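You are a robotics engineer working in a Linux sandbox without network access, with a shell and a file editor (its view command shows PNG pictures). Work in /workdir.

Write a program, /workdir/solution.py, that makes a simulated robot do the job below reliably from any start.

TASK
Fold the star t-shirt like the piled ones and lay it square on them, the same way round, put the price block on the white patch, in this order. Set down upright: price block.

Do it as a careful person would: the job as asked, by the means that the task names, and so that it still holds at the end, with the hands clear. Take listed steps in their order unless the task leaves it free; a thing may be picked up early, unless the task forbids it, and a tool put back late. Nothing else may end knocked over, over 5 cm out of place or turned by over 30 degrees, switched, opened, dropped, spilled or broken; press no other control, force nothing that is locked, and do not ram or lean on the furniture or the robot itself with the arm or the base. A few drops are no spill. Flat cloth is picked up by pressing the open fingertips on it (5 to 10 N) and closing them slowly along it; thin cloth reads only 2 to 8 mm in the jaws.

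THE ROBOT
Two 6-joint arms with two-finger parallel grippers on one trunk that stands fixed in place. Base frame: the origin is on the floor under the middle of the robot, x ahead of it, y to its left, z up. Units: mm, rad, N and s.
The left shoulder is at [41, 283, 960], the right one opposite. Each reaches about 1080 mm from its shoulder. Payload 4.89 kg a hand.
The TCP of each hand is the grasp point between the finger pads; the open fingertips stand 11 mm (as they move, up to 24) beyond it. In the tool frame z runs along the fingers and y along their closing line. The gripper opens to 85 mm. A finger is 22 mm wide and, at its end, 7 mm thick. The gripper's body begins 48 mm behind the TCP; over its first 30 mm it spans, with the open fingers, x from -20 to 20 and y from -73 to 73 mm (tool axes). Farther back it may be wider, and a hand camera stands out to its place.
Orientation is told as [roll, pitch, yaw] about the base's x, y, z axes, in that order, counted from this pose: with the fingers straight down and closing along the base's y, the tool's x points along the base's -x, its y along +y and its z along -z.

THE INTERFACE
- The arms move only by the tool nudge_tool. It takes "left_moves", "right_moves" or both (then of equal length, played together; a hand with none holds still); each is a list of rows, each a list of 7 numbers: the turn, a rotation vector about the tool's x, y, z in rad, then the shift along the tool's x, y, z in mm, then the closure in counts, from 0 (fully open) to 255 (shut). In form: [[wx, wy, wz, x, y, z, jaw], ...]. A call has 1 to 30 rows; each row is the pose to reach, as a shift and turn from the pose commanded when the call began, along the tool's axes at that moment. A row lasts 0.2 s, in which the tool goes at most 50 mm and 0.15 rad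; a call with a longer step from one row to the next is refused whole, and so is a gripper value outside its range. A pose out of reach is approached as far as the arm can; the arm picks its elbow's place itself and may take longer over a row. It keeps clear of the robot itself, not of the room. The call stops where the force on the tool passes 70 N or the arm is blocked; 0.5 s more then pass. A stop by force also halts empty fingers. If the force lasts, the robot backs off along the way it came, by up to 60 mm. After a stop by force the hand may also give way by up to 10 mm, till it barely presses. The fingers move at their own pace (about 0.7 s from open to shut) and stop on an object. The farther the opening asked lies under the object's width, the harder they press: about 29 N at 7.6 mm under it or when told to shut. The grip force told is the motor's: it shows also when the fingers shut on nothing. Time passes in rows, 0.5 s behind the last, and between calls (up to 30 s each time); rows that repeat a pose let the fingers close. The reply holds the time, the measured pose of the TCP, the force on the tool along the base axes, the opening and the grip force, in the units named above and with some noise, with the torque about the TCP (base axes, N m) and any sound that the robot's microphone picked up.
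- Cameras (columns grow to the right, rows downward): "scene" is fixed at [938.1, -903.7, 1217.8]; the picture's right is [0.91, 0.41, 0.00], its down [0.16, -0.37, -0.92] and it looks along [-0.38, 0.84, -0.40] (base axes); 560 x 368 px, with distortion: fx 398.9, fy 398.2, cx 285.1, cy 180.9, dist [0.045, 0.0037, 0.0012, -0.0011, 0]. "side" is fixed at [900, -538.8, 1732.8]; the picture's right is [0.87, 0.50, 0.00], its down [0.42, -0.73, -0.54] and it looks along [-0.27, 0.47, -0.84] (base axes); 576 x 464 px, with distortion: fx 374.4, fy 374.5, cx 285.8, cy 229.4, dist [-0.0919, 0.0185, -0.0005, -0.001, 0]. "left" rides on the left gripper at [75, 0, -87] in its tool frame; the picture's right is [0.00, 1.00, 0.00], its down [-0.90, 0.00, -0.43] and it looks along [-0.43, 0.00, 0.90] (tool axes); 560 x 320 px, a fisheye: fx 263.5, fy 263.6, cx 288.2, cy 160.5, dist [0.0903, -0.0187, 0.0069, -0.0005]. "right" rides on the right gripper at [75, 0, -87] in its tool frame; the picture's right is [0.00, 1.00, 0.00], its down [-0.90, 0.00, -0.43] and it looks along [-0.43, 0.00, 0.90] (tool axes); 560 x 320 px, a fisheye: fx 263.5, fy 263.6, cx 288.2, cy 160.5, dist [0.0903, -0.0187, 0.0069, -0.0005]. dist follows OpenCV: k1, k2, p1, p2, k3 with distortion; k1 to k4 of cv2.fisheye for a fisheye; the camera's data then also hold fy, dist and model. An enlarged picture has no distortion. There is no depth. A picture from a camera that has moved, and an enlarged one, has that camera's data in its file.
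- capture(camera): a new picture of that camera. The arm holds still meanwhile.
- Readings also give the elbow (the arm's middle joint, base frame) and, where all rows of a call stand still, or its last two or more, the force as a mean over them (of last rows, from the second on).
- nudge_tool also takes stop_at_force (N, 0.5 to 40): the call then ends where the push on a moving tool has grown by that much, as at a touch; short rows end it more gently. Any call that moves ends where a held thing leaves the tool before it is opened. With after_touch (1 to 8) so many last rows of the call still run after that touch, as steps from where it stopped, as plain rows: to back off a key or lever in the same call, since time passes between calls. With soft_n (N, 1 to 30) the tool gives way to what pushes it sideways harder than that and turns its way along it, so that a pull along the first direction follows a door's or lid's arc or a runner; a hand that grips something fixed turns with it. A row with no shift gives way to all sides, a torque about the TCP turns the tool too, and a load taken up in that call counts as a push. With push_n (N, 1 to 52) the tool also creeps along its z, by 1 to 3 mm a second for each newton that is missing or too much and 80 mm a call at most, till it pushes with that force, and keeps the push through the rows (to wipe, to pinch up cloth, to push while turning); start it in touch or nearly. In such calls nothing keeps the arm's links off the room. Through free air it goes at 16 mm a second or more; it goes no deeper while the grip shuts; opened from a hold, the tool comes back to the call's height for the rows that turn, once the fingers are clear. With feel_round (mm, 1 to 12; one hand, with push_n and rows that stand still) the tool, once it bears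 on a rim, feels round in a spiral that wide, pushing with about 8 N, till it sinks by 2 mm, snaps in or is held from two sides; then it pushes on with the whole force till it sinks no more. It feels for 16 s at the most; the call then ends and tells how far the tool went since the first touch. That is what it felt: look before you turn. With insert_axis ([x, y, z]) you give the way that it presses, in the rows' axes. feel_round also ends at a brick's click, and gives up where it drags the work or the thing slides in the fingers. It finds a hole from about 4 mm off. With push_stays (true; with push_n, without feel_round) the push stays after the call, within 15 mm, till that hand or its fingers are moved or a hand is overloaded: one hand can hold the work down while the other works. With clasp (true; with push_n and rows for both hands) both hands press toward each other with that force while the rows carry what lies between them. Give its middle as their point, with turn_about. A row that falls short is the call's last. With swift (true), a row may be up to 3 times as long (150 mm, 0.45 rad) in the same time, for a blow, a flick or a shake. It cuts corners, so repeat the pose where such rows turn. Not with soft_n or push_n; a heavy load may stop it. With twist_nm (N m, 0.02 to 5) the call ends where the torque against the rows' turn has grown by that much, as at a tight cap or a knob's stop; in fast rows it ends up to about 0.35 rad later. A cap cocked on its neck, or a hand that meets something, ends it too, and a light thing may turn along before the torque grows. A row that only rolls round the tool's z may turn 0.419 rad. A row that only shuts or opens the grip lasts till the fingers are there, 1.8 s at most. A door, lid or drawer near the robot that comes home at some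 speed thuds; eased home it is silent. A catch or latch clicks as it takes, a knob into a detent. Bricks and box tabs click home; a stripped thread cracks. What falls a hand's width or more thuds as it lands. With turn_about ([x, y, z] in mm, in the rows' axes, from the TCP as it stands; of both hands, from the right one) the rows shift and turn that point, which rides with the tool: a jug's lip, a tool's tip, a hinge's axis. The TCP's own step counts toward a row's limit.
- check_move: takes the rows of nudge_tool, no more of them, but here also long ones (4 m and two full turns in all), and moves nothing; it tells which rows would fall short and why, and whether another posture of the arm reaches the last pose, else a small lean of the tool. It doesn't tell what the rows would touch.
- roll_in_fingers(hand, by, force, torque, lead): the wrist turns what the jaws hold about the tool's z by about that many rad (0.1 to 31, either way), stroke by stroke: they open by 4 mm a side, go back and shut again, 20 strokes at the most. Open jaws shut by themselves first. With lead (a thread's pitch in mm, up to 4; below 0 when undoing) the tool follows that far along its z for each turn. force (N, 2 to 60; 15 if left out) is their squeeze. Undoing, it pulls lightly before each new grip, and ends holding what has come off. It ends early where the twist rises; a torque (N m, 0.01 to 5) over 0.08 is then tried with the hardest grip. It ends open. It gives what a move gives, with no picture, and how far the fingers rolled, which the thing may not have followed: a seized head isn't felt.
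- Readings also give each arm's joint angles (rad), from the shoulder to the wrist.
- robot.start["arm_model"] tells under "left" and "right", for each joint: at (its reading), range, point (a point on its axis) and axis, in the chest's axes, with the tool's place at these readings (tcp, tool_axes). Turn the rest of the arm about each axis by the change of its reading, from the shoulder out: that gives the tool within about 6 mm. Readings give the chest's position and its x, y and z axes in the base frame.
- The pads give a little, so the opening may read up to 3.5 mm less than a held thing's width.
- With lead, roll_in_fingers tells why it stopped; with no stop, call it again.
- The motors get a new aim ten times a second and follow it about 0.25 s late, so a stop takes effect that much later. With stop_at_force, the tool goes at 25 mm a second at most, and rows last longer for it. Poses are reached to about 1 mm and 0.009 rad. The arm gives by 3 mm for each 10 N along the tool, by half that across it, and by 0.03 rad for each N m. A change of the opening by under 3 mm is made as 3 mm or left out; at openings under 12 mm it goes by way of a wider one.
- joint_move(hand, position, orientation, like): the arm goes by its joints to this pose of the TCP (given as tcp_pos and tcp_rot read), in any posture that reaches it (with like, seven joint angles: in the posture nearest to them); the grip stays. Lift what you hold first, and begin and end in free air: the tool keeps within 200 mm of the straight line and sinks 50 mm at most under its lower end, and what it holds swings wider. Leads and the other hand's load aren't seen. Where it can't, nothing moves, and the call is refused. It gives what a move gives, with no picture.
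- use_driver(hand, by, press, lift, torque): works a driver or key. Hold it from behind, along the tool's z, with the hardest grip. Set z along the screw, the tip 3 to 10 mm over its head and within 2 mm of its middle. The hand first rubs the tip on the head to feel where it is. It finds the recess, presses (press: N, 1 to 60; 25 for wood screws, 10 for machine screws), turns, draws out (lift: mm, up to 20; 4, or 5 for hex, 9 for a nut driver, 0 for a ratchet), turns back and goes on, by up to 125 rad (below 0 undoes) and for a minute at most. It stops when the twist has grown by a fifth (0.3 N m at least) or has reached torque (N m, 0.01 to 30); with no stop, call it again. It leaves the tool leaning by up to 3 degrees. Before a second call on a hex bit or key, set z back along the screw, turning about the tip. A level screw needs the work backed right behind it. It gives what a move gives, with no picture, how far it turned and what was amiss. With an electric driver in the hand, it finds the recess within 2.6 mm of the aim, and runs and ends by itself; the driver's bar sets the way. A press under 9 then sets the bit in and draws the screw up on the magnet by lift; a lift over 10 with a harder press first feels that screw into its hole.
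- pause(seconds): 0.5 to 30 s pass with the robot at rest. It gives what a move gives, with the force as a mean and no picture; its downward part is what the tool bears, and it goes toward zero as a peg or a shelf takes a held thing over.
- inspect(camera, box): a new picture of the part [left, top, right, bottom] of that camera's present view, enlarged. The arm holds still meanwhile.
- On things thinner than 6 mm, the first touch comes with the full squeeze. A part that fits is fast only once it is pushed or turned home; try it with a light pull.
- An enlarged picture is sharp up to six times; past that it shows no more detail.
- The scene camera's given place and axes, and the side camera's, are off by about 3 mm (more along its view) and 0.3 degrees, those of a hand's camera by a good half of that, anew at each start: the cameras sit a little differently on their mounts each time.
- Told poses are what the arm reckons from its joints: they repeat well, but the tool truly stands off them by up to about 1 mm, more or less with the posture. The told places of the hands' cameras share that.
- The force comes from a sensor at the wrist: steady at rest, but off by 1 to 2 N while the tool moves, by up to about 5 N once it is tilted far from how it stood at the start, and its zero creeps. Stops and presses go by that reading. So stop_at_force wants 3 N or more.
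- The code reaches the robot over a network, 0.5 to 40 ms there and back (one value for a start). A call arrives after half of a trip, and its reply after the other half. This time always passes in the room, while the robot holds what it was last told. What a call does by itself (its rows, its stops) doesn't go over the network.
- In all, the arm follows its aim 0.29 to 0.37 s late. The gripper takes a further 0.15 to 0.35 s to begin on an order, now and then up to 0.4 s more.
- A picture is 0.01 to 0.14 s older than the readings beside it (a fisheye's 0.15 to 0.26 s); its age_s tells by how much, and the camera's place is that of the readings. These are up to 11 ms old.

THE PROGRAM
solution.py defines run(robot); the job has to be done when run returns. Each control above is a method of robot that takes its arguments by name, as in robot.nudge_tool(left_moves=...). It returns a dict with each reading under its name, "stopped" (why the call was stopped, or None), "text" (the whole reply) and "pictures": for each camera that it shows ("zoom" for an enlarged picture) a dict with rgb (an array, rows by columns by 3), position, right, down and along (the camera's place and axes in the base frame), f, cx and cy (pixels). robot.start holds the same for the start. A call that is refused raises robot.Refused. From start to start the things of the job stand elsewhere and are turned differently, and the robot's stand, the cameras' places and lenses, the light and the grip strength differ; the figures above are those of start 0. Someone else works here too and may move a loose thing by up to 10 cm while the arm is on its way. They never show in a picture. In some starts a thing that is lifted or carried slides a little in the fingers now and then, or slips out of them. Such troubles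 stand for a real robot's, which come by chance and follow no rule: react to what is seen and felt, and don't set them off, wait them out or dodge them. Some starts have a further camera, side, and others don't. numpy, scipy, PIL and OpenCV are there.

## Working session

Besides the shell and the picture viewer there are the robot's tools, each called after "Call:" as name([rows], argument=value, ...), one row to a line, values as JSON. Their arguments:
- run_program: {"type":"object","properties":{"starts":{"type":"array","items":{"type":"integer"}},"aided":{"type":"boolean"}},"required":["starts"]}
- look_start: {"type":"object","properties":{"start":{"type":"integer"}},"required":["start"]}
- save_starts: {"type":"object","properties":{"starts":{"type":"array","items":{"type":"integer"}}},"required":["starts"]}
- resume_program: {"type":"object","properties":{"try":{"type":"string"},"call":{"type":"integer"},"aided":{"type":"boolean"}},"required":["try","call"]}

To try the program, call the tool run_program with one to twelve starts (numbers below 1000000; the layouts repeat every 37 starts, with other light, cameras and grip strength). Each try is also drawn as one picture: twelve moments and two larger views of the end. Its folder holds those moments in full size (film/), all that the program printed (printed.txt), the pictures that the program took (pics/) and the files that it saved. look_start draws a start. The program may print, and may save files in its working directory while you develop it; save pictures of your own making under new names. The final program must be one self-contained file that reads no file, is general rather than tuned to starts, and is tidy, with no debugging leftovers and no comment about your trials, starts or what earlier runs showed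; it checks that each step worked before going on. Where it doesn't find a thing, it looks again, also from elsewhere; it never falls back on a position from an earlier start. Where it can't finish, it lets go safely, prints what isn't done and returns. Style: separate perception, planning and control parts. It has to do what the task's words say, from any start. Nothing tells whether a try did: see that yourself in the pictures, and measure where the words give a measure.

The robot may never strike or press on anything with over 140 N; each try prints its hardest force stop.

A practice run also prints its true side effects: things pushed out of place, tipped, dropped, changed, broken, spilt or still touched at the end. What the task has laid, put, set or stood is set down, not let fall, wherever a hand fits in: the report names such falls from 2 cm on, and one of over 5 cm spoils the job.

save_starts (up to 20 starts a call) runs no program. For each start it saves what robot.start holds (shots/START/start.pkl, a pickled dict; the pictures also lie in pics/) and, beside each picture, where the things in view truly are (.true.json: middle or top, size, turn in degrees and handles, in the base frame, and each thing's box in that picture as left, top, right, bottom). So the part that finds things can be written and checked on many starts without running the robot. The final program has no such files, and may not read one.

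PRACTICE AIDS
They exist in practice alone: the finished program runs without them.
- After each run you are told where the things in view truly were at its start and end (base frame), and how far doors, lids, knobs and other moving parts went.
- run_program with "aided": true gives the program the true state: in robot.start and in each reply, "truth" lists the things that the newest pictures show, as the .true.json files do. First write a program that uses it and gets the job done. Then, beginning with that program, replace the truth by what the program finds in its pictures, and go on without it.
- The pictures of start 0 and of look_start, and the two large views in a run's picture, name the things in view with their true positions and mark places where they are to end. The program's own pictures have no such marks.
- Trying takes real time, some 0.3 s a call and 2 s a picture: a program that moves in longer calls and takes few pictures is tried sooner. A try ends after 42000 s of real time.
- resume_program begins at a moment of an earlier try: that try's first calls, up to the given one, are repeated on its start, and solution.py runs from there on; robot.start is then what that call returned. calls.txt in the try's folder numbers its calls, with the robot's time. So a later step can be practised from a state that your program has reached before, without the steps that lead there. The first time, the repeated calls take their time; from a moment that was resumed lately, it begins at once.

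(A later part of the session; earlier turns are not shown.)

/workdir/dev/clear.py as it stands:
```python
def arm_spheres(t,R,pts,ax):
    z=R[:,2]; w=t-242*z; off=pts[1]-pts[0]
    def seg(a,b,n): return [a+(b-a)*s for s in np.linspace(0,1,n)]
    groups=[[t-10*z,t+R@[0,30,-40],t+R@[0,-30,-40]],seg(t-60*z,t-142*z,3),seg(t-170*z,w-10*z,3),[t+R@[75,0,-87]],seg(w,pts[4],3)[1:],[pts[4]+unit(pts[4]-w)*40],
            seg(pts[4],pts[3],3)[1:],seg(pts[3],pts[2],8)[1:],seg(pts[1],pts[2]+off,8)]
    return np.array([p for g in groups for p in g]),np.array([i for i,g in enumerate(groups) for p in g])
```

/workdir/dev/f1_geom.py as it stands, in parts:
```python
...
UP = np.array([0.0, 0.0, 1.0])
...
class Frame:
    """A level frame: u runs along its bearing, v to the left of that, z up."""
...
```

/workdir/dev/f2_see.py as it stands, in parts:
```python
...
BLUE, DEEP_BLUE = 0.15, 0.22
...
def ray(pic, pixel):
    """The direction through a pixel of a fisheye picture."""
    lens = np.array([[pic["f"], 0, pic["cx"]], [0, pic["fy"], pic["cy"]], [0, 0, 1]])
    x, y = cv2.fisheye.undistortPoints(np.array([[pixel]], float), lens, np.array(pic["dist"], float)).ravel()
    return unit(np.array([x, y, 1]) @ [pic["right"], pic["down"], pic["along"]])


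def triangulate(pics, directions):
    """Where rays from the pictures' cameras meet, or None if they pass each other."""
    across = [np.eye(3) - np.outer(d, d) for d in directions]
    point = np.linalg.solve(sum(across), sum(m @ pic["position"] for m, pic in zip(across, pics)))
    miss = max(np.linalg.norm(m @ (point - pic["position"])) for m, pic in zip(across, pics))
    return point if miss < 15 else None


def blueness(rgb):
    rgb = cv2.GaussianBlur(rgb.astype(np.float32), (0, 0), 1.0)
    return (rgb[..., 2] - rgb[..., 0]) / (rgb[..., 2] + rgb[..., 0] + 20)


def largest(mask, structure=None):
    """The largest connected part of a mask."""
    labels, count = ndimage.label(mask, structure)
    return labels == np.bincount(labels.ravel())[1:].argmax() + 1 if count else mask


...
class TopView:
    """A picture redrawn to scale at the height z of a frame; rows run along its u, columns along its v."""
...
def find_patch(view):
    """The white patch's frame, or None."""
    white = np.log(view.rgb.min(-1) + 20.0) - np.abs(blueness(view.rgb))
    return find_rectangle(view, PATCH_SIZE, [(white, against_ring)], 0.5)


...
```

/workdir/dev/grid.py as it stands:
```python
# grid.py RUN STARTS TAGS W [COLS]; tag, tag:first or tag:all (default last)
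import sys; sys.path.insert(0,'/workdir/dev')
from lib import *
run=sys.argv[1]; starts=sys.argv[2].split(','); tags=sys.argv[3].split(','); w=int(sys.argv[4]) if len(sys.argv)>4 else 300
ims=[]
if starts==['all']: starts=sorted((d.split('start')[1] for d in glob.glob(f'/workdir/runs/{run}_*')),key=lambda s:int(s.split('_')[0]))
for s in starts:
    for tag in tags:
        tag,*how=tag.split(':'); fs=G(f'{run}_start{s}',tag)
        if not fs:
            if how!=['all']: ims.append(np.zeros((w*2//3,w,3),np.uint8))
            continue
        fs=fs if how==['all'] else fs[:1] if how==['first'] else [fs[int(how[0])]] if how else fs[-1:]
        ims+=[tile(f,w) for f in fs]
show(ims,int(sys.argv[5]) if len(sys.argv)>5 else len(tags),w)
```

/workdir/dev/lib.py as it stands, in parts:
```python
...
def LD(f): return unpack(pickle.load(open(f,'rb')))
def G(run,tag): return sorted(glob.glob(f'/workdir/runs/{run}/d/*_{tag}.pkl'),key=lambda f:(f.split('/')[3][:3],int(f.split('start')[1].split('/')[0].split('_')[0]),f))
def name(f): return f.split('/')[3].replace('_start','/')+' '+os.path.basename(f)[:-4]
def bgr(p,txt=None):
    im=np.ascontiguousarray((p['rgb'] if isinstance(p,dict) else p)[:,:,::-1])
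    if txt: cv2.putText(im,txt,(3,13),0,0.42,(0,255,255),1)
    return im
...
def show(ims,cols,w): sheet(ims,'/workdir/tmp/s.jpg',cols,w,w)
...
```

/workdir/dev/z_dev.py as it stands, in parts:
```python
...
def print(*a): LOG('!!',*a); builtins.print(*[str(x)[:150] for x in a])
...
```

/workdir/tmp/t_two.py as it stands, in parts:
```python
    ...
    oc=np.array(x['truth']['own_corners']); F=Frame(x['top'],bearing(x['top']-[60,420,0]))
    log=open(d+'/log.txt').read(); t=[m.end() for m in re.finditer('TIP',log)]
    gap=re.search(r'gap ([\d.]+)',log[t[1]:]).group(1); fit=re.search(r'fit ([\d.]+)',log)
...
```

```bash
cd /workdir/runs; for d in 021_* 022_*; do grep -H "PILED" $d/log.txt | sed 's/\/log.txt//; s/_start/ /' | cut -c1-260; done; cd ..; python3 dev/grid.py 022 3404,3408,3413,3418,3440 piled,end,near,right 330 4
```

```text
021 3373:PILED 12.49 star [3.1, -5.0] 0.69 rim [-106.0, -101.0] [116.9, 95.5]
021 3373:PILED truth [[-101, -87], [111, -84], [131, 77], [-90, 67]] None top 43.85 neck [119.8, 10.3] own [[101, -25], [92, -70], [44, -82], [38, -2]] pile [([3.0, 3.0], -1), ([13.0, 5.0], -4)]
021 3374:PILED 14.66 star [-13.8, -7.7] 6.05 rim [-110.5, -98.6] [114.5, 98.5]
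021 3374:PILED truth [[-107, 75], [-100, -91], [124, -79], [121, 94]] None top 36.31 neck [87.5, 11.6] own [[115, 27], [69, -47], [22, 21], [-4, -11]] pile [([4.0, 2.0], -1), ([15.0, 6.0], -3)]
021 3376:PILED 16.67 star [-3.8, -9.8] 4.61 rim [-110.9, -106.7] [111.5, 100.0]
021 3376:PILED truth [[-104, 52], [-81, -111], [118, -78], [107, 94]] None top 43.07 neck [97.8, 5.7] own [[104, 18], [105, -56], [39, -65], [18, 0]] pile [([2.0, -1.0], -1), ([12.0, 1.0], -3)]
021 3377:PILED 22.18 star [-0.1, -9.1] -2.98 rim [-107.5, -112.2] [119.2, 100.0]
021 3377:PILED truth [[-72, 71], [-97, -106], [109, -92], [128, 69]] None top 49.5 neck [117.0, -0.9] own [[100, -10], [83, -102], [42, -91], [15, 32]] pile [([3.0, 0.0], -1), ([13.0, 5.0], -3)]
021 3378:PILED 16.03 star [-3.8, -3.1] 1.08 rim [-106.0, -106.9] [119.0, 103.0]
021 3378:PILED truth [[-96, 63], [-92, -96], [121, -84], [124, 100]] None top 38.58 neck [102.2, 5.5] own [[119, 26], [90, -84], [17, 4], [23, -4]] pile [([2.0, 1.0], -1), ([12.0, 5.0], -3)]
021 3380:PILED 16.56 star [-7.8, 3.0] -1.65 rim [-107.5, -93.5] [116.0, 105.1]
021 3380:PILED truth [[-100, 64], [-102, -85], [117, -83], [110, 110]] None top 45.76 neck [100.2, 8.0] own [[128, 56], [89, -74], [26, -56], [35, -4]] pile [([4.0, -1.0], -1), ([14.0, 3.0], -3)]
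022 3404:PILED 16.73 star [-14.7, -3.5] 1.26 rim [-113.5, -98.0] [104.8, 107.5]
022 3404:PILED truth [[-100, 69], [-108, -86], [109, -75], [115, 90]] None top 49.06 neck [95.0, 21.3] own [[102, -8], [78, -74], [15, -31], [2, 23]] pile [([5.0, 0.0], -1), ([15.0, 4.0], -3)]
022 3408:PILED 24.3 star [-12.2, -3.9] -1.61 rim [-112.0, -114.4] [118.9, 101.5]
022 3408:PILED truth [[-107, 47], [-74, -115], [124, -84], [108, 104]] None top 48.15 neck [95.3, 4.5] own [[117, 13], [105, -64], [17, -61], [32, -4]] pile [([6.0, 1.0], 0), ([18.0, 6.0], -3)]
022 3413:PILED 17.77 star [-8.0, -13.7] 4.19 rim [-115.0, -105.5] [114.4, 101.5]
022 3413:PILED truth [[-105, 79], [-101, -100], [111, -86], [111, 92]] None top 37.52 neck [104.8, 9.3] own [[83, 10], [79, -92], [9, -18], [8, -10]] pile [([1.0, 2.0], -1), ([11.0, 5.0], -3)]
022 3418:PILED 24.48 star [11.8, 4.9] -10.51 rim [-120.9, -112.9] [107.9, 94.0]
022 3418:PILED truth [[-109, 48], [-105, -106], [114, -61], [110, 98]] None top 49.31 neck [106.9, -4.7] own [[68, -33], [56, -53], [-10, -32], [62, -17]] pile [([9.0, 2.0], -1), ([19.0, 4.0], -4)]
022 3440:PILED 13.5 star [10.9, -1.1] -2.57 rim [-110.5, -100.2] [121.1, 94.0]
022 3440:PILED truth [[-96, -88], [109, -88], [113, 96], [-79, 69]] None top 45.74 neck [123.7, -0.7] own [[108, -16], [76, -96], [38, -36], [61, -29]] pile [([9.0, -0.0], -1), ([19.0, -2.0], -4)]
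```

View /workdir/tmp/s.jpg

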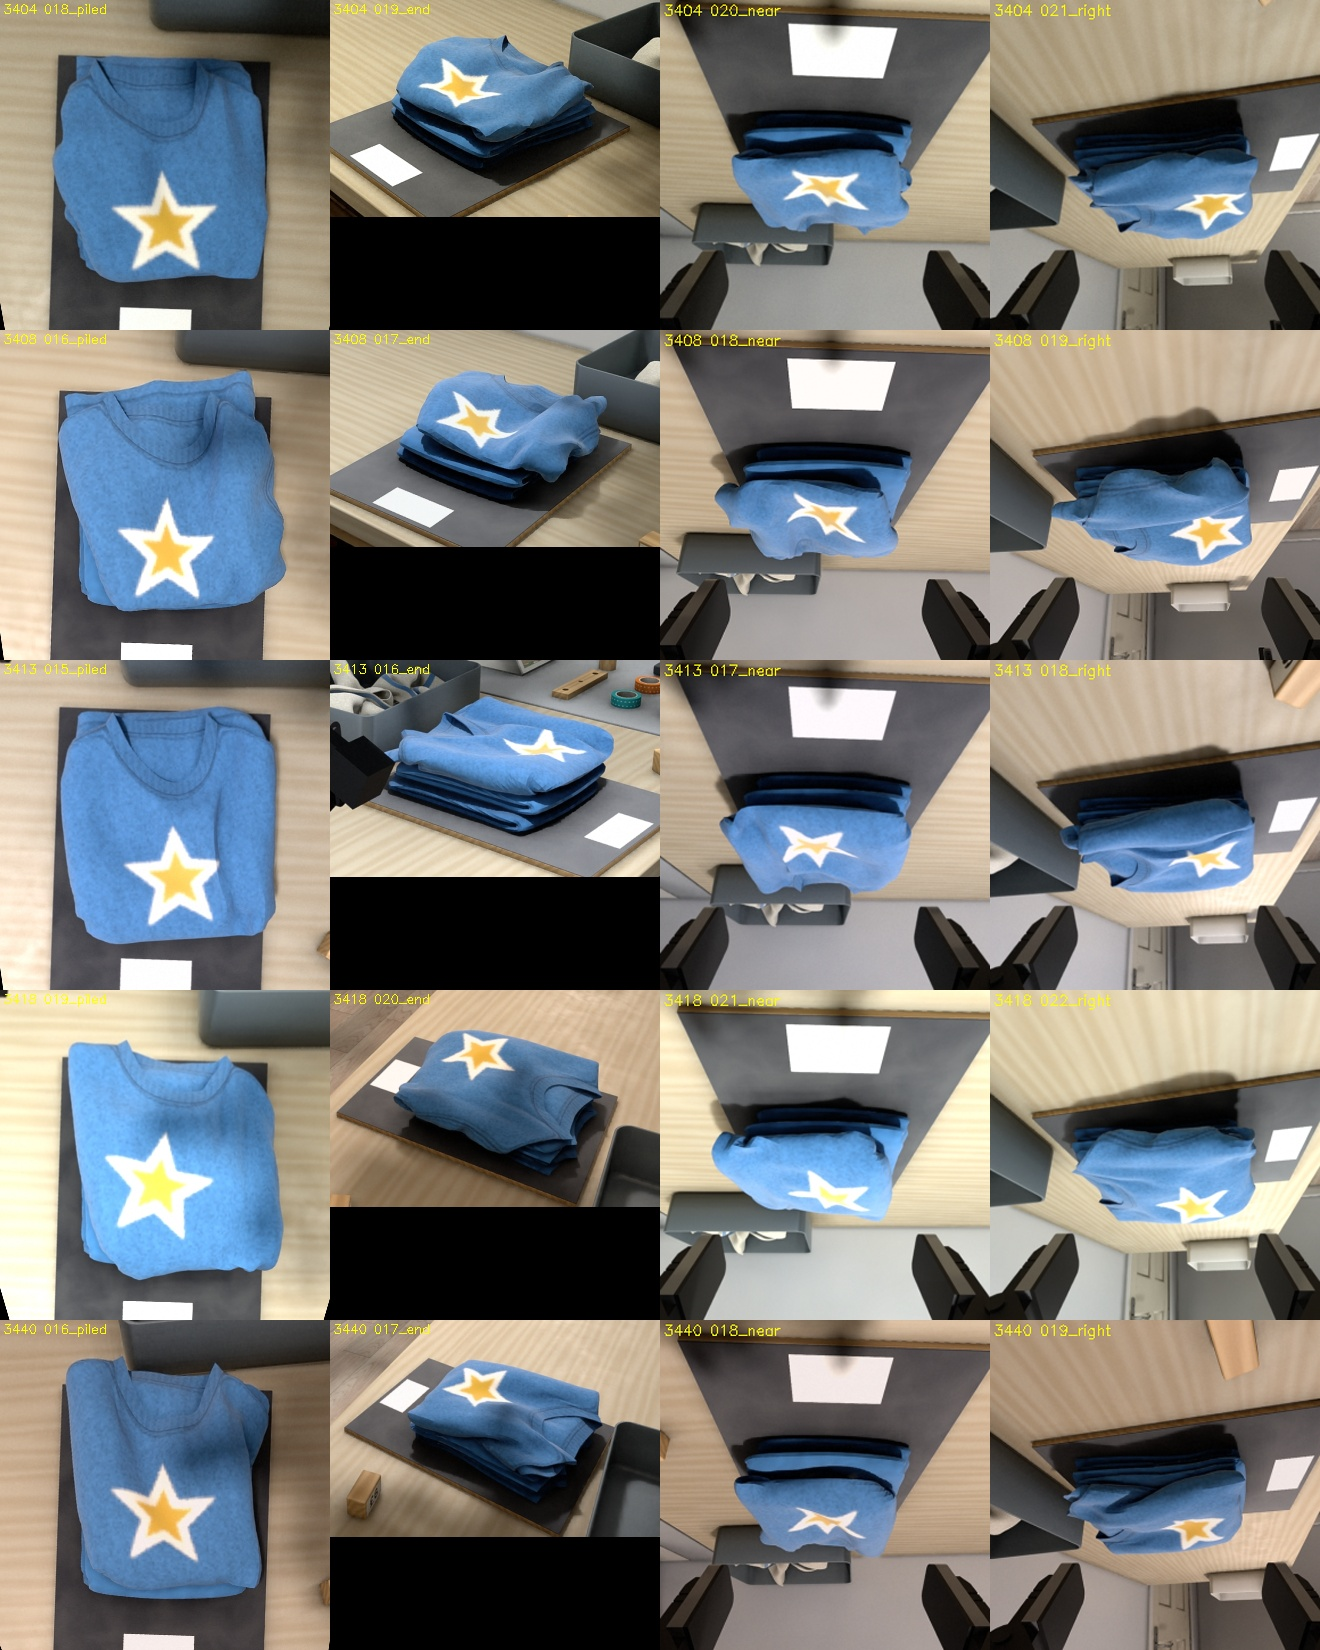

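```bash
cd /workdir; python3 dev/grid.py 022 3408,3418,3440,3413 double_up,lay_on_pile:1 480 2; ls runs/022_start3418/d | tr '\n' ' '; grep -A1 -E "seek the star|half waist" runs/022_start3418/log.txt | head -0; grep -E "truth|flat hem" runs/022_start34{08,18,40,13}/log.txt | grep -v PILED | cut -c10-170
```

```text
001_board.pkl 002_survey.pkl 003_survey.pkl 004_survey.pkl 005_survey.pkl 006_make_room.pkl 007_pick_up.pkl 008_hang.pkl 009_hang.pkl 010_lay_askew.pkl 011_double_up.pkl 012_shift_board.pkl 013_lay_on_pile.pkl 014_lay_on_pile.pkl 015_lay_on_pile.pkl 016_lay_on_pile.pkl 017_lay_on_pile.pkl 018_lay_on_pile.pkl 019_piled.pkl 020_end.pkl 021_near.pkl 022_right.pkl 023_shift_board.pkl 024_return_tub.pkl 025_return_tub.pkl 026_place_block.pkl 027_place_block.pkl 028_place_block.pkl 029_place_block.pkl 030_place_block.pkl start3408/log.txt:   truth [[167, 408], [285, 594], [50, 509], [360, 140], [132, 261]] 0.65 top 76.0
start3408/log.txt:   truth [[275, 614], [-5, 576], [55, 323], [382, 298], [139, 205]] 0.83 top 30.0
start3408/log.txt:flat hem -426.69 [array([-216.        ,  139.64210496]), array([-216.        , -119.10557025])]
start3408/log.txt:   truth [[344, 253], [48, 245], [90, 337], [362, 355], [170, 255]] 0.49 top 33.0
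start3408/log.txt:   truth [[344, 253], [48, 245], [90, 337], [362, 355], [170, 255]] 0.49 top 33.0
start3408/log.txt:   truth [[327, 54], [321, -24], [233, -26], [243, 32], [306, 44]] 0.3 top 97.0
start3418/log.txt:   truth [[208, 416], [287, 605], [26, 479], [342, 184], [129, 236]] 0.71 top 70.0
start3418/log.txt:   truth [[228, 608], [26, 591], [95, 259], [392, 308], [161, 187]] 0.83 top 24.0
start3418/log.txt:flat hem -422.56 [array([-216.        ,  136.12373894]), array([-216.        , -113.41839148])]
start3418/log.txt:   truth [[347, 292], [60, 333], [53, 336], [352, 409], [191, 280]] 0.47 top 34.0
start3418/log.txt:   truth [[347, 292], [60, 333], [53, 336], [352, 409], [191, 280]] 0.47 top 34.0
start3418/log.txt:   truth [[340, 294], [53, 333], [47, 336], [352, 409], [178, 279]] 0.46 top 32.0
start3418/log.txt:   truth [[332, 290], [42, 334], [37, 338], [352, 408], [165, 274]] 0.46 top 39.0
start3418/log.txt:   truth [[320, 284], [32, 332], [24, 341], [352, 401], [150, 268]] 0.45 top 44.0
start3418/log.txt:   truth [[302, 60], [290, 40], [224, 62], [296, 76], [341, 88]] 0.3 top 97.0
start3440/log.txt:   truth [[188, 425], [296, 602], [27, 494], [346, 132], [119, 247]] 0.69 top 74.0
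start3440/log.txt:   truth [[265, 611], [3, 577], [91, 270], [386, 308], [162, 183]] 0.83 top 25.0
start3440/log.txt:flat hem -426.9 [array([-216.        ,  140.99861969]), array([-216.        , -109.76452521])]
start3440/log.txt:   truth [[337, 253], [50, 275], [51, 310], [363, 352], [180, 236]] 0.47 top 33.0
start3440/log.txt:   truth [[337, 253], [50, 275], [51, 310], [363, 352], [180, 236]] 0.47 top 33.0
start3440/log.txt:   truth [[337, -2], [297, -78], [265, -14], [289, -9], [354, 12]] 0.26 top 92.0
start3413/log.txt:   truth [[173, 423], [297, 602], [43, 505], [340, 147], [119, 256]] 0.67 top 83.0
start3413/log.txt:   truth [[258, 602], [46, 568], [73, 279], [382, 287], [154, 177]] 0.83 top 31.0
start3413/log.txt:flat hem -431.02 [array([-216.,  143.]), array([-216.        , -120.35456129])]
start3413/log.txt:   truth [[333, 251], [44, 255], [28, 305], [358, 357], [183, 241]] 0.5 top 33.0
start3413/log.txt:   truth [[333, 251], [44, 255], [28, 305], [358, 357], [183, 241]] 0.5 top 33.0
start3413/log.txt:   truth [[305, 1], [300, -101], [231, -27], [230, -19], [327, -1]] 0.32 top 85.0
```

View /workdir/tmp/s.jpg

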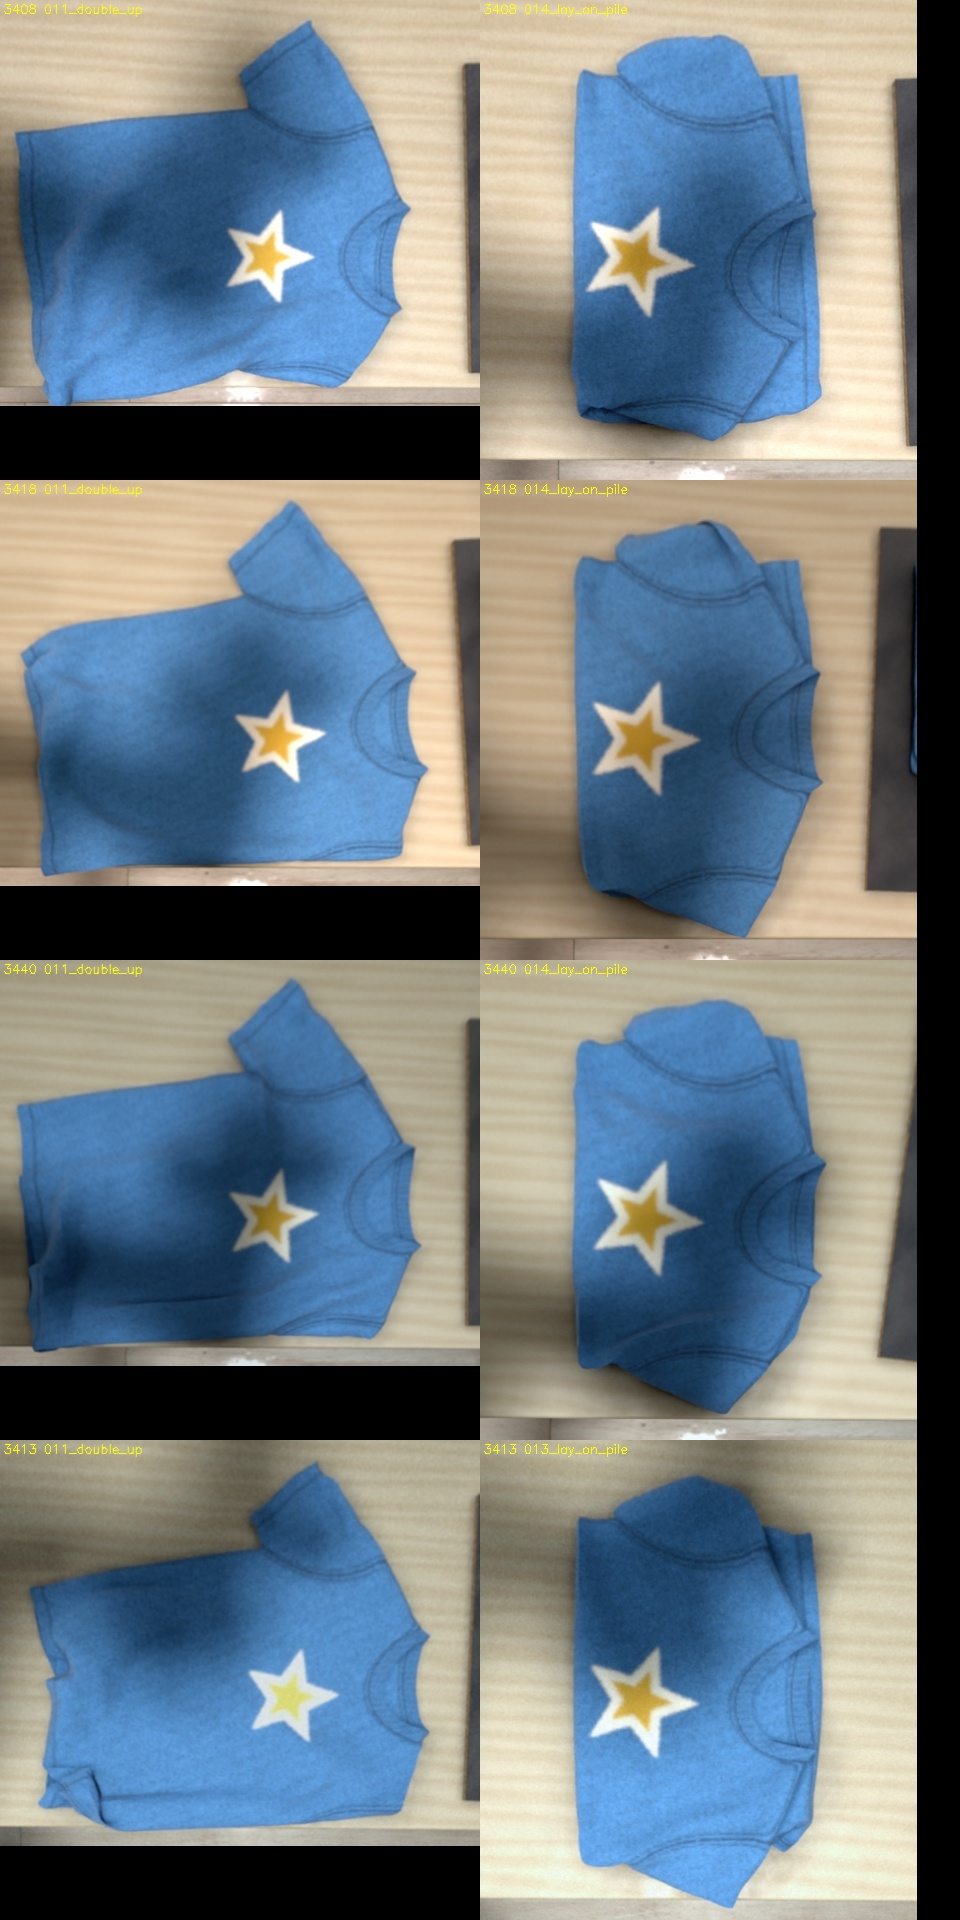

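```bash
cd /workdir; cat > tmp/t_b.py <<'EOF'
import sys; sys.path.insert(0,'/workdir/dev')
from lib import *
ims=[]
for f in G('022_start3432','board'):
    for p in LD(f)['pics']: ims.append(bgr(p,name(f)))
show(ims,2,560)
EOF
python3 tmp/t_b.py; cat tmp/t_lay.py | head -20; python3 tmp/t_lay.py | cut -c1-150
```

```text
import sys; sys.path.insert(0,'/workdir/dev')
from lib import *
th=truth(0); print({k:(v.get('size'),v.get('centre',v.get('top'))) for k,v in th.items()})
for i in range(37):
    th=truth(i); pa=th['white patch']; B=Frame(pa['top'],np.radians(pa['yaw']+90)); A=np.pi/4 if abs(B.angle)>0.5 else 0
    T=Frame([*pa['top'][:2],740],A).at(-60,0); P=B.at(169,-5)
    e=P.point(-92,-88); L=np.array([60,420,0]); R=np.array([60,-420,0])
    b=th['price block']; bd=[v for k,v in th.items() if 'board' in k or 'mat' in k]
    print(i,'T',T.origin[:2].round(),'ang',round(np.degrees(B.angle-A)),'rL',round(np.linalg.norm((e-L)[:2])),'Lb',T.local(L).round(),'Rb',T.local(R).round(),'block',B.local(b['centre']).round(),round(wrap(b['yaw']-pa['yaw'],180)),[B.local(x.get('centre',x.get('top'))).round() for x in bd])
{'blue star t-shirt': (None, [835.0, 458.0, 778.0]), 'price block': ([52.0, 26.0, 30.0], [723.0, -442.0, 755.0]), 'white patch': ([80.0, 45.0], [652.0
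0 T [ 592. -204.] ang 0 rL 981 Lb [-532.  624.] Rb [-532. -216.] block [  71. -238.] 33 [array([138.,   0.])]
1 T [ 688. -326.] ang 1 rL 1135 Lb [-628.  746.] Rb [-628.  -94.] block [  82. -186.] -1 [array([138.,   1.])]
2 T [ 594. -197.] ang -2 rL 977 Lb [-534.  617.] Rb [-534. -223.] block [  66. -229.] 35 [array([138.,  -1.])]
3 T [ 596. -275.] ang 2 rL 1036 Lb [-536.  695.] Rb [-536. -145.] block [  38. -188.] 4 [array([137.,   0.])]
4 T [ 639. -272.] ang 1 rL 1063 Lb [-579.  692.] Rb [-579. -148.] block [  81. -226.] -7 [array([137.,   2.])]
5 T [ 645. -199.] ang -2 rL 1014 Lb [-585.  619.] Rb [-585. -221.] block [  67. -228.] -26 [array([137.,  -0.])]
6 T [ 540. -208.] ang -2 rL 949 Lb [-480.  628.] Rb [-480. -212.] block [  63. -199.] 3 [array([137.,  -0.])]
7 T [ 594. -140.] ang 1 rL 937 Lb [-534.  560.] Rb [-534. -280.] block [  65. -208.] 2 [array([137.,   1.])]
8 T [554. 275.] ang 1 rL 666 Lb [-246.  452.] Rb [-840. -142.] block [ 109. -259.] -23 [array([137.,  -1.])]
9 T [ 498. -324.] ang -2 rL 1016 Lb [-438.  744.] Rb [-438.  -96.] block [  35. -211.] -30 [array([137.,   1.])]
10 T [ 549. -213.] ang 1 rL 959 Lb [-489.  633.] Rb [-489. -207.] block [  18. -207.] -32 [array([138.,   1.])]
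11 T [ 502. -170.] ang 0 rL 895 Lb [-442.  590.] Rb [-442. -250.] block [  69. -218.] -12 [array([137.,   0.])]
12 T [600. 117.] ang -1 rL 784 Lb [-540.  303.] Rb [-540. -537.] block [  98. -216.] -18 []
13 T [ 652. -170.] ang 0 rL 999 Lb [-592.  590.] Rb [-592. -250.] block [  60. -190.] 9 [array([137.,   0.])]
14 T [ 700. -289.] ang 3 rL 1117 Lb [-640.  709.] Rb [-640. -131.] block [  73. -190.] 21 []
15 T [ 639. -240.] ang -1 rL 1039 Lb [-579.  660.] Rb [-579. -180.] block [  32. -255.] 25 []
16 T [ 546. -222.] ang 5 rL 963 Lb [-486.  642.] Rb [-486. -198.] block [  72. -199.] 2 [array([137.,  -2.])]
17 T [ 545. -115.] ang -4 rL 883 Lb [-485.  535.] Rb [-485. -305.] block [  97. -178.] 30 [array([137.,   1.])]
18 T [ 701. -102.] ang 0 rL 992 Lb [-641.  522.] Rb [-641. -318.] block [  48. -220.] 6 []
19 T [ 649. -140.] ang 0 rL 976 Lb [-589.  560.] Rb [-589. -280.] block [  73. -223.] 12 [array([137.,   1.])]
20 T [ 646. -277.] ang 4 rL 1071 Lb [-586.  697.] Rb [-586. -143.] block [  27. -210.] -15 []
21 T [ 646. -330.] ang 1 rL 1111 Lb [-586.  750.] Rb [-586.  -90.] block [  86. -172.] -10 [array([137.,  -0.])]
22 T [ 648. -260.] ang 0 rL 1060 Lb [-588.  680.] Rb [-588. -160.] block [  47. -211.] 19 [array([137.,   0.])]
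23 T [ 498. -173.] ang -1 rL 895 Lb [-438.  593.] Rb [-438. -247.] block [  72. -221.] 19 [array([138.,   0.])]
24 T [ 652. -270.] ang 0 rL 1070 Lb [-592.  690.] Rb [-592. -150.] block [  67. -176.] 9 [array([137.,   0.])]
25 T [ 594. -236.] ang -3 rL 1005 Lb [-534.  656.] Rb [-534. -184.] block [ 123. -236.] -10 [array([138.,   1.])]
26 T [ 649. -247.] ang 1 rL 1051 Lb [-589.  667.] Rb [-589. -173.] block [  79. -229.] 14 [array([137.,  -0.])]
27 T [ 545. -251.] ang 3 rL 985 Lb [-485.  671.] Rb [-485. -169.] block [  59. -217.] 30 [array([137.,   1.])]
28 T [447.  36.] ang 4 rL 710 Lb [-387.  384.] Rb [-387. -456.] block [  75. -216.] 17 [array([137.,   0.])]
29 T [ 693. -237.] ang 0 rL 1075 Lb [-633.  657.] Rb [-633. -183.] block [  53. -213.] 33 [array([137.,  -1.])]
30 T [ 552. -320.] ang 0 rL 1044 Lb [-492.  740.] Rb [-492. -100.] block [  51. -186.] -8 [array([137.,   0.])]
31 T [ 547. -273.] ang -3 rL 1004 Lb [-487.  693.] Rb [-487. -147.] block [  84. -186.] -14 [array([137.,   0.])]
32 T [550. 215.] ang 0 rL 675 Lb [-201.  491.] Rb [-795. -103.] block [  90. -207.] -6 [array([138.,  -1.])]
33 T [ 543. -181.] ang -1 rL 931 Lb [-483.  601.] Rb [-483. -239.] block [  35. -170.] 11 [array([138.,  -2.])]
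34 T [ 702. -220.] ang 0 rL 1070 Lb [-642.  640.] Rb [-642. -200.] block [  14. -197.] -1 []
35 T [ 594. -140.] ang -1 rL 936 Lb [-534.  560.] Rb [-534. -280.] block [ 107. -203.] 38 [array([137.,   1.])]
36 T [ 694. -241.] ang 0 rL 1078 Lb [-634.  661.] Rb [-634. -179.] block [  73. -169.] 7 []
```

View /workdir/tmp/s.jpg

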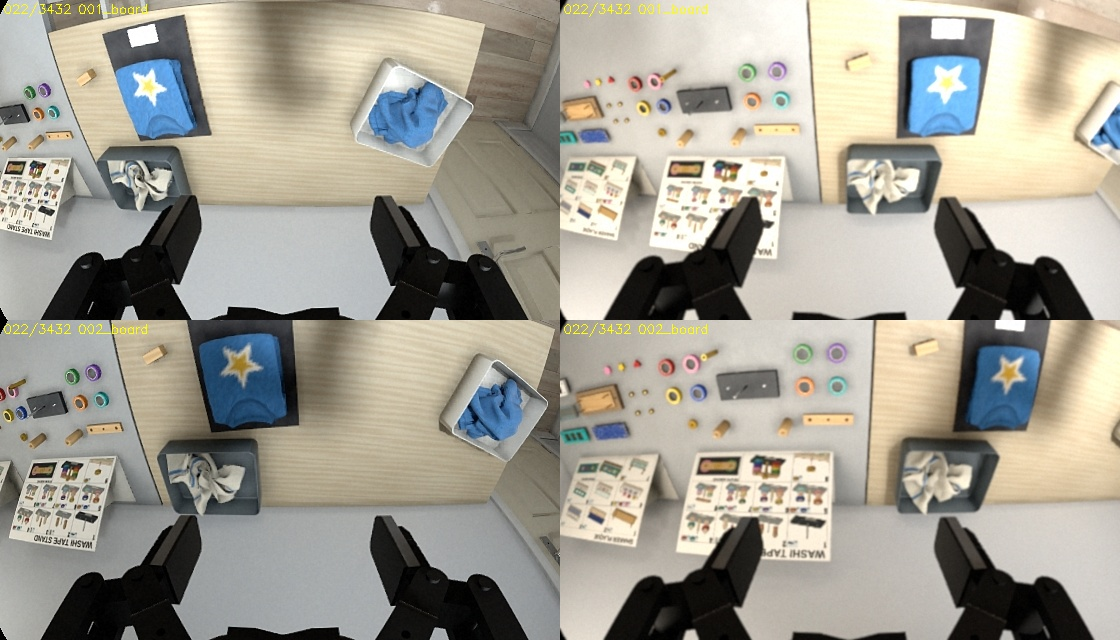

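```bash
cd /workdir; cat > tmp/t_b.py <<'EOF'
import sys; sys.path.insert(0,'/workdir/dev')
from lib import *
pics=LD(G('022_start3432','board')[0])['pics']
ds=[]
for pic in pics:
    blue = blueness(pic["rgb"]) > BLUE
    pr = largest(ndimage.binary_fill_holes(blue) & ~blue)
    print(pr.sum(),ndimage.center_of_mass(pr)); ds.append(ray(pic, ndimage.center_of_mass(pr)[::-1]))
star=triangulate(pics,ds); print(star)
if star is not None:
  for pic in pics:
    p=find_patch(TopView(pic, Frame(star - 40 * UP, 0), (-190, 190), (-190, 190), step=2.0)); print(p and p.origin)
EOF
python3 tmp/t_b.py; cat dev/fake2.py; cat dev/fake.py
```

```text
563 (np.float64(85.9822380106572), np.float64(148.056838365897))
803 (np.float64(81.97882938978829), np.float64(386.57783312577834))
[631.58677085  40.89226113 774.58338862]
[509.58677085  32.89226113 734.58338862]
[469.58677085 -95.10773887 734.58338862]
"""kinematic stub for the final structure"""
import sys,os,json,glob,numpy as np
_a=sys.argv; sys.argv=sys.argv[:1]
src=open('/workdir/dev/fake.py').read(); exec(src[:src.index('def hook(s)')].replace("exec(open('/workdir/dev/p1_geom.py').read())","exec(open('/workdir/dev/f1_geom.py').read())"))
def truth(i):
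    th={}
    for f in glob.glob(f'/workdir/shots/{i%37}/pics/*.true.json'):
        for t in json.load(open(f))['things']: th[t['name']]=t
    return th
class Robot(Fake):
    def check_move(s,left_moves=None,right_moves=None):
        f=lambda m:m and [x for a,b in zip([[0]*7]+m[:-1],m) for x in((np.array(a)+b)/2,b)]
        return Fake.check_move(s,f(left_moves),f(right_moves))
    def nudge_tool(s,left_moves=None,right_moves=None,**o):
        k={'push_n':1} if 'push_n' in o else {}
        stop=None
        if o.get('stop_at_force')==4 and s.ns['_STAGE'][0] in('shift_board','survey'):
            p,R=s.pose['right']; g=85*(1-right_moves[0][6]/255); dz=p[2]+R[2,2]*s.ns['tip_reach'](g)-11*abs(R[2,0])-740
            s.pose['right']=(p-[0,0,dz],R); right_moves=[[0]*6+right_moves[0][6:]]; stop='touch'
        r=Fake.nudge_tool(s,left_moves,right_moves,**k); s.st['right_wrist_force']=r['right_wrist_force']=[0,0,5 if k else 0]
        if s.ns['_STAGE'][0]=='place_block' and r['right_finger_gap']<5: s.st['right_finger_gap']=r['right_finger_gap']=26
        r['text']=''; r['stopped']=stop; return r
for i in map(int,_a[1:]):
    d=f'/workdir/tmp/fake/x_start{i}'; os.makedirs(d,exist_ok=True); os.chdir(d)
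    ns={}; exec(compile(open('/workdir/solution.py').read(),'solution.py','exec'),ns)
    ns['SAVE']=lambda *a,**k:None; ns['print']=ns['LOG']
    F=ns['Frame']; th=truth(i); pa=th['white patch']; B=F(pa['top'],np.radians(pa['yaw']+90)); A=np.pi/4 if abs(B.angle)>0.5 else 0
    T=F([*pa['top'][:2],740],A).at(-60,0); J=ns['_J']
    tub=th.get('white tub') or dict(centre=th['blue star t-shirt']['centre'],yaw=np.degrees(A)-90+(i*17%50-25)); home=F([*tub['centre'][:2],740],A+wrap(np.radians(tub['yaw']+90)-A,np.pi))
    cnt={}
    def n(k): cnt[k]=cnt.get(k,0)+1; return cnt[k]
    ns['find_board']=lambda pics:(F(B.origin-[0,0,4],B.angle),35)
    ns['Rig'].feel_height0=ns['Rig'].feel_height; ns['Rig'].feel_height=lambda r,h,p:(r.feel_height0(h,p),740.)[1]
    ns['find_edge']=lambda v:T.at(0,300) if n('e')==1 else T.at(200,865,-np.pi/2)
    P=F(B.point(169,-5,40),B.angle); SH=[0]; ns['find_pile']=lambda v:(P.at(0,SH[0]),np.array([220,184]),P.at(117,SH[0]))
    _bp=ns['board_push']
    def bp(a,b,d): SH[0]+=d; r=_bp(a,b,d); ns['LOG']('tilts push',round(d),round(float(np.arccos(-r[0][1][2,2])),2)); return r
    ns['board_push']=bp
    ns['find_tub']=lambda v:[home,J[0].site.tub_aside() if J[0].site.tub_home else 0][n('t') in(2,3)]
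    ns['find_patch']=lambda v:B.at(0,SH[0])
    b=th['price block']; blk=F([*b['centre'][:2],740],A+wrap(np.radians(b['yaw']+90)-A,np.pi))
    ns['find_block']=lambda v:blk if n('b')<3 else B
    ns['misfit']=lambda v,s:5.0 if n('m')>int(os.environ.get('REDO',0)) else 40.
    ns['lowest_tip']=lambda pics,top,fl:top-[0,0,270 if (n('h')-1)//2%2==0 else 440]+[10,10,0]
    def star(v,about): return v.frame.under(T.point(150,165),about-v.frame.angle) if ns['_STAGE'][0]=='double_up' else G[0].at(224,0)
    G=[None]; _h=ns['half_lay']
    _d=ns['Job'].double_up
    def du(j,sh): f=_d(j,sh); G[0]=T.under(f.origin,f.angle-T.angle).at(0,-8); ns['LOG']('tilts fold',T.local(f.origin).round(),round(f.angle-T.angle+np.pi/2,2)); return f
    ns['Job'].double_up=du; ns['find_star']=star
    class Sil:
        def __init__(s,v,within=True): s.view=v; s.area=25000 if n('s')==1 else 0
        def middle(s): return J[0].site.tub.origin
        def fit(s,shape,about):
            l,r=J[0].rig.tip('left'),ENDS[0]; phi=bearing(l-r)-np.pi/2-T.angle
            return T.under((l+r)/2,phi).at(-180,-135,np.radians(-139)),(1.0 if n('f')%2 else 0.5)
        def rim_in(s,f):
            lo=-435 if ns['_STAGE'][0]=='double_up' else -224; t=np.linspace(0,1,120)
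            return np.vstack([np.c_[lo*t,t*0+158],np.c_[lo*t,t*0-140],np.c_[t*0+lo,-140+298*t],np.c_[t*0-5,-140+298*t]])
    ns['Silhouette']=Sil; ENDS=[None]; _l=ns['Rig'].let_go
    def lg(r,hs,gap): ENDS[0]=r.tip('right'); return _l(r,hs,gap)
    ns['Rig'].let_go=lg
    import time; t0=time.time(); r=Robot(i,ns); ns.pop('EXPERIMENT',0); ns['PASSES']=1+int(os.environ.get('REDO',0)); ns['run'](r)
    log=open('log.txt').read().split('\n')
    print(i,'t',r.st['t'],'cpu',round(time.time()-t0),'bad',len(r.bad),r.bad[:3],[l[6:] for l in log if l.startswith('tilts')],[l for l in log if 'Not done' in l or 'anew' in l or l.startswith('The')],'\n'.join(log[-6:]) if any('Traceback' in l for l in log) else '',flush=True)
"""kinematic stub: runs solution.py without cloth, to catch code errors and unreachable rows"""
import sys,os,pickle,numpy as np,json,glob
from scipy.spatial.transform import Rotation
FD=np.diag([-1.,1,-1])
class Refused(Exception): pass
exec(open('/workdir/dev/p1_geom.py').read()); exec(open('/workdir/dev/clear.py').read())
RAD=np.array([16,21,19,3,57,49,25,44,88.])
def clearance(kin,pose):
    S=[]
    for h in kin:
        q=kin[h].solve(*pose[h])
        if q is None: return 999
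        S.append(arm_spheres(*kin[h].forward(q)))
    r=RAD[S[0][1]]; return (np.linalg.norm(S[0][0][:,None]-S[1][0][None],axis=2)-r[:,None]-r[None]).min()
class Fake:
    Refused=Refused
    def __init__(s,i,ns):
        s.start=pickle.load(open(f'/workdir/shots/{i%37}/start.pkl','rb')); s.st={k:v for k,v in s.start.items() if k not in('pictures','arm_model')}
        s.ns=ns; s.st['stopped']=None
        s.kin={h:ns['Kinematics'](s.start['arm_model'][h],np.array(s.start['chest position'])) for h in('left','right')}
        s.pose={h:(np.array(s.st[h+'_tcp_pos'],float),Rotation.from_euler('xyz',s.st[h+'_tcp_rot']).as_matrix()@FD) for h in s.kin}
        s.bad=[]; s.hook=None
    def low(s,moves):
        n=max(len(m) for m in moves.values() if m); out=[]
        for k in range(n):
            out.append(clearance(s.kin,{h:(p+R@np.array(moves[h][k][3:6]),R@Rotation.from_rotvec(moves[h][k][:3]).as_matrix()) if moves[h] else (p,R) for h,(p,R) in s.pose.items()}))
        return min(out)
    def check_move(s,left_moves=None,right_moves=None):
        c=s.low({'left':left_moves,'right':right_moves}); return {'text':'every row is in reach' if c>10 else f'short {c:.0f}'}
    def nudge_tool(s,left_moves=None,right_moves=None,swift=False,**o):
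        c=s.low({'left':left_moves,'right':right_moves})
        if c<15: s.bad.append((round(s.st['t'],1),'near',round(c)))
        for h,m in(('left',left_moves),('right',right_moves)):
            if m is None: continue
            assert 1<=len(m)<=30
            p0,R0=s.pose[h]; pp,Rp=p0,R0
            if 'stop_at_force' in o: m=m[:max(1,len(m)//2)]
            for r in m:
                p=p0+R0@np.array(r[3:6]); R=R0@Rotation.from_rotvec(r[:3]).as_matrix()
                rv=Rotation.from_matrix(Rp.T@R).as_rotvec(); a=np.linalg.norm(rv); k=3 if swift else 1
                roll=np.linalg.norm(rv[:2])<1e-3 and np.linalg.norm(p-pp)<1e-3
                assert np.linalg.norm(p-pp)<=50*k+1e-6 and a<=(0.419 if roll else 0.15*k)+1e-6,(h,np.linalg.norm(p-pp),a)
                if s.kin[h].solve(p,R) is None: s.bad.append((round(s.st['t'],1),h,p.round().tolist()))
                pp,Rp=p,R
            s.pose[h]=(p,R); s.st[h+'_tcp_pos']=p.tolist(); s.st[h+'_tcp_rot']=Rotation.from_matrix(R@FD).as_euler('xyz').tolist()
            s.st[h+'_finger_gap']=max(4.0,85*(1-r[6]/255)); n=len(m)
        s.st['t']=round(s.st['t']+0.2*n+0.5,1); return dict(s.st)
    def pic(s,camera):
        p=dict(s.start['pictures'].get(camera) or s.start['pictures']['scene'])
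        if camera in s.pose:
            q,R=s.pose[camera]; p.update(position=q+R@[75,0,-87],right=R@[0,1,0],down=R@[-.9,0,-.43],along=R@[-.43,0,.9])
        return p
    def capture(s,camera):
        if s.hook: s.st['truth']=s.hook(s)
        return dict(s.st,pictures={camera:s.pic(camera)})
    def inspect(s,camera,box): return dict(s.st,pictures={'zoom':s.pic(camera)})
    def pause(s,seconds): s.st['t']+=seconds; return dict(s.st)
def hook(s):
    th,T=s.ns['setup'](None); E=s.ns['EDGE']; s.n=getattr(s,'n',0)
    held=[h for h in s.pose if s.st[h+'_finger_gap']<5]
    hi=[h for h in held if s.pose[h][0][2]>1150]
    neck=T.point(E+400,325,741); cs=[T.point(a,325+b,750).tolist() for a in(E-26,E+200) for b in(-95,95)]
    if len(hi)==1:
        p=s.pose[hi[0]][0]; L=p[2]-740-180 if p[2]<1250 else 450
        oc=[p-[0,30,L-50],p-[0,-30,L-60],p-[10,10,L-20],p-[0,0,L]]
    elif held==['right']: p=s.pose['right'][0]; oc=[p,p,at_h(p+[269,340,0]),at_h(p)]
    else: oc=[T.point(E,325+159,741),T.point(E,325-159,741),T.point(E+295,547,741),T.point(E+295,103,741)]
    return [dict(name='star',own_corners=[list(x) for x in oc],neck=list(neck),lies_open=1,top_z=750.,corners=cs)]
def at_h(p): return np.array([p[0],p[1],741])
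if __name__=='__main__':
    for i in map(int,sys.argv[1:]):
        d=f'/workdir/tmp/fake/x_start{i}'; os.makedirs(d,exist_ok=True); os.chdir(d)
        ns={}; exec(compile(open('/workdir/solution.py').read(),'solution.py','exec'),ns)
        ns['SAVE']=lambda *a,**k:None
        exec(open('/workdir/dev/fake_sil.py').read(),ns)
        r=Fake(i,ns); r.hook=hook; ns['run'](r)
        log=open('log.txt').read()
        print(i,'t',r.st['t'],'bad',len(r.bad),r.bad[:3],log[log.index('File')-20:][-400:] if 'File' in log else '')
```

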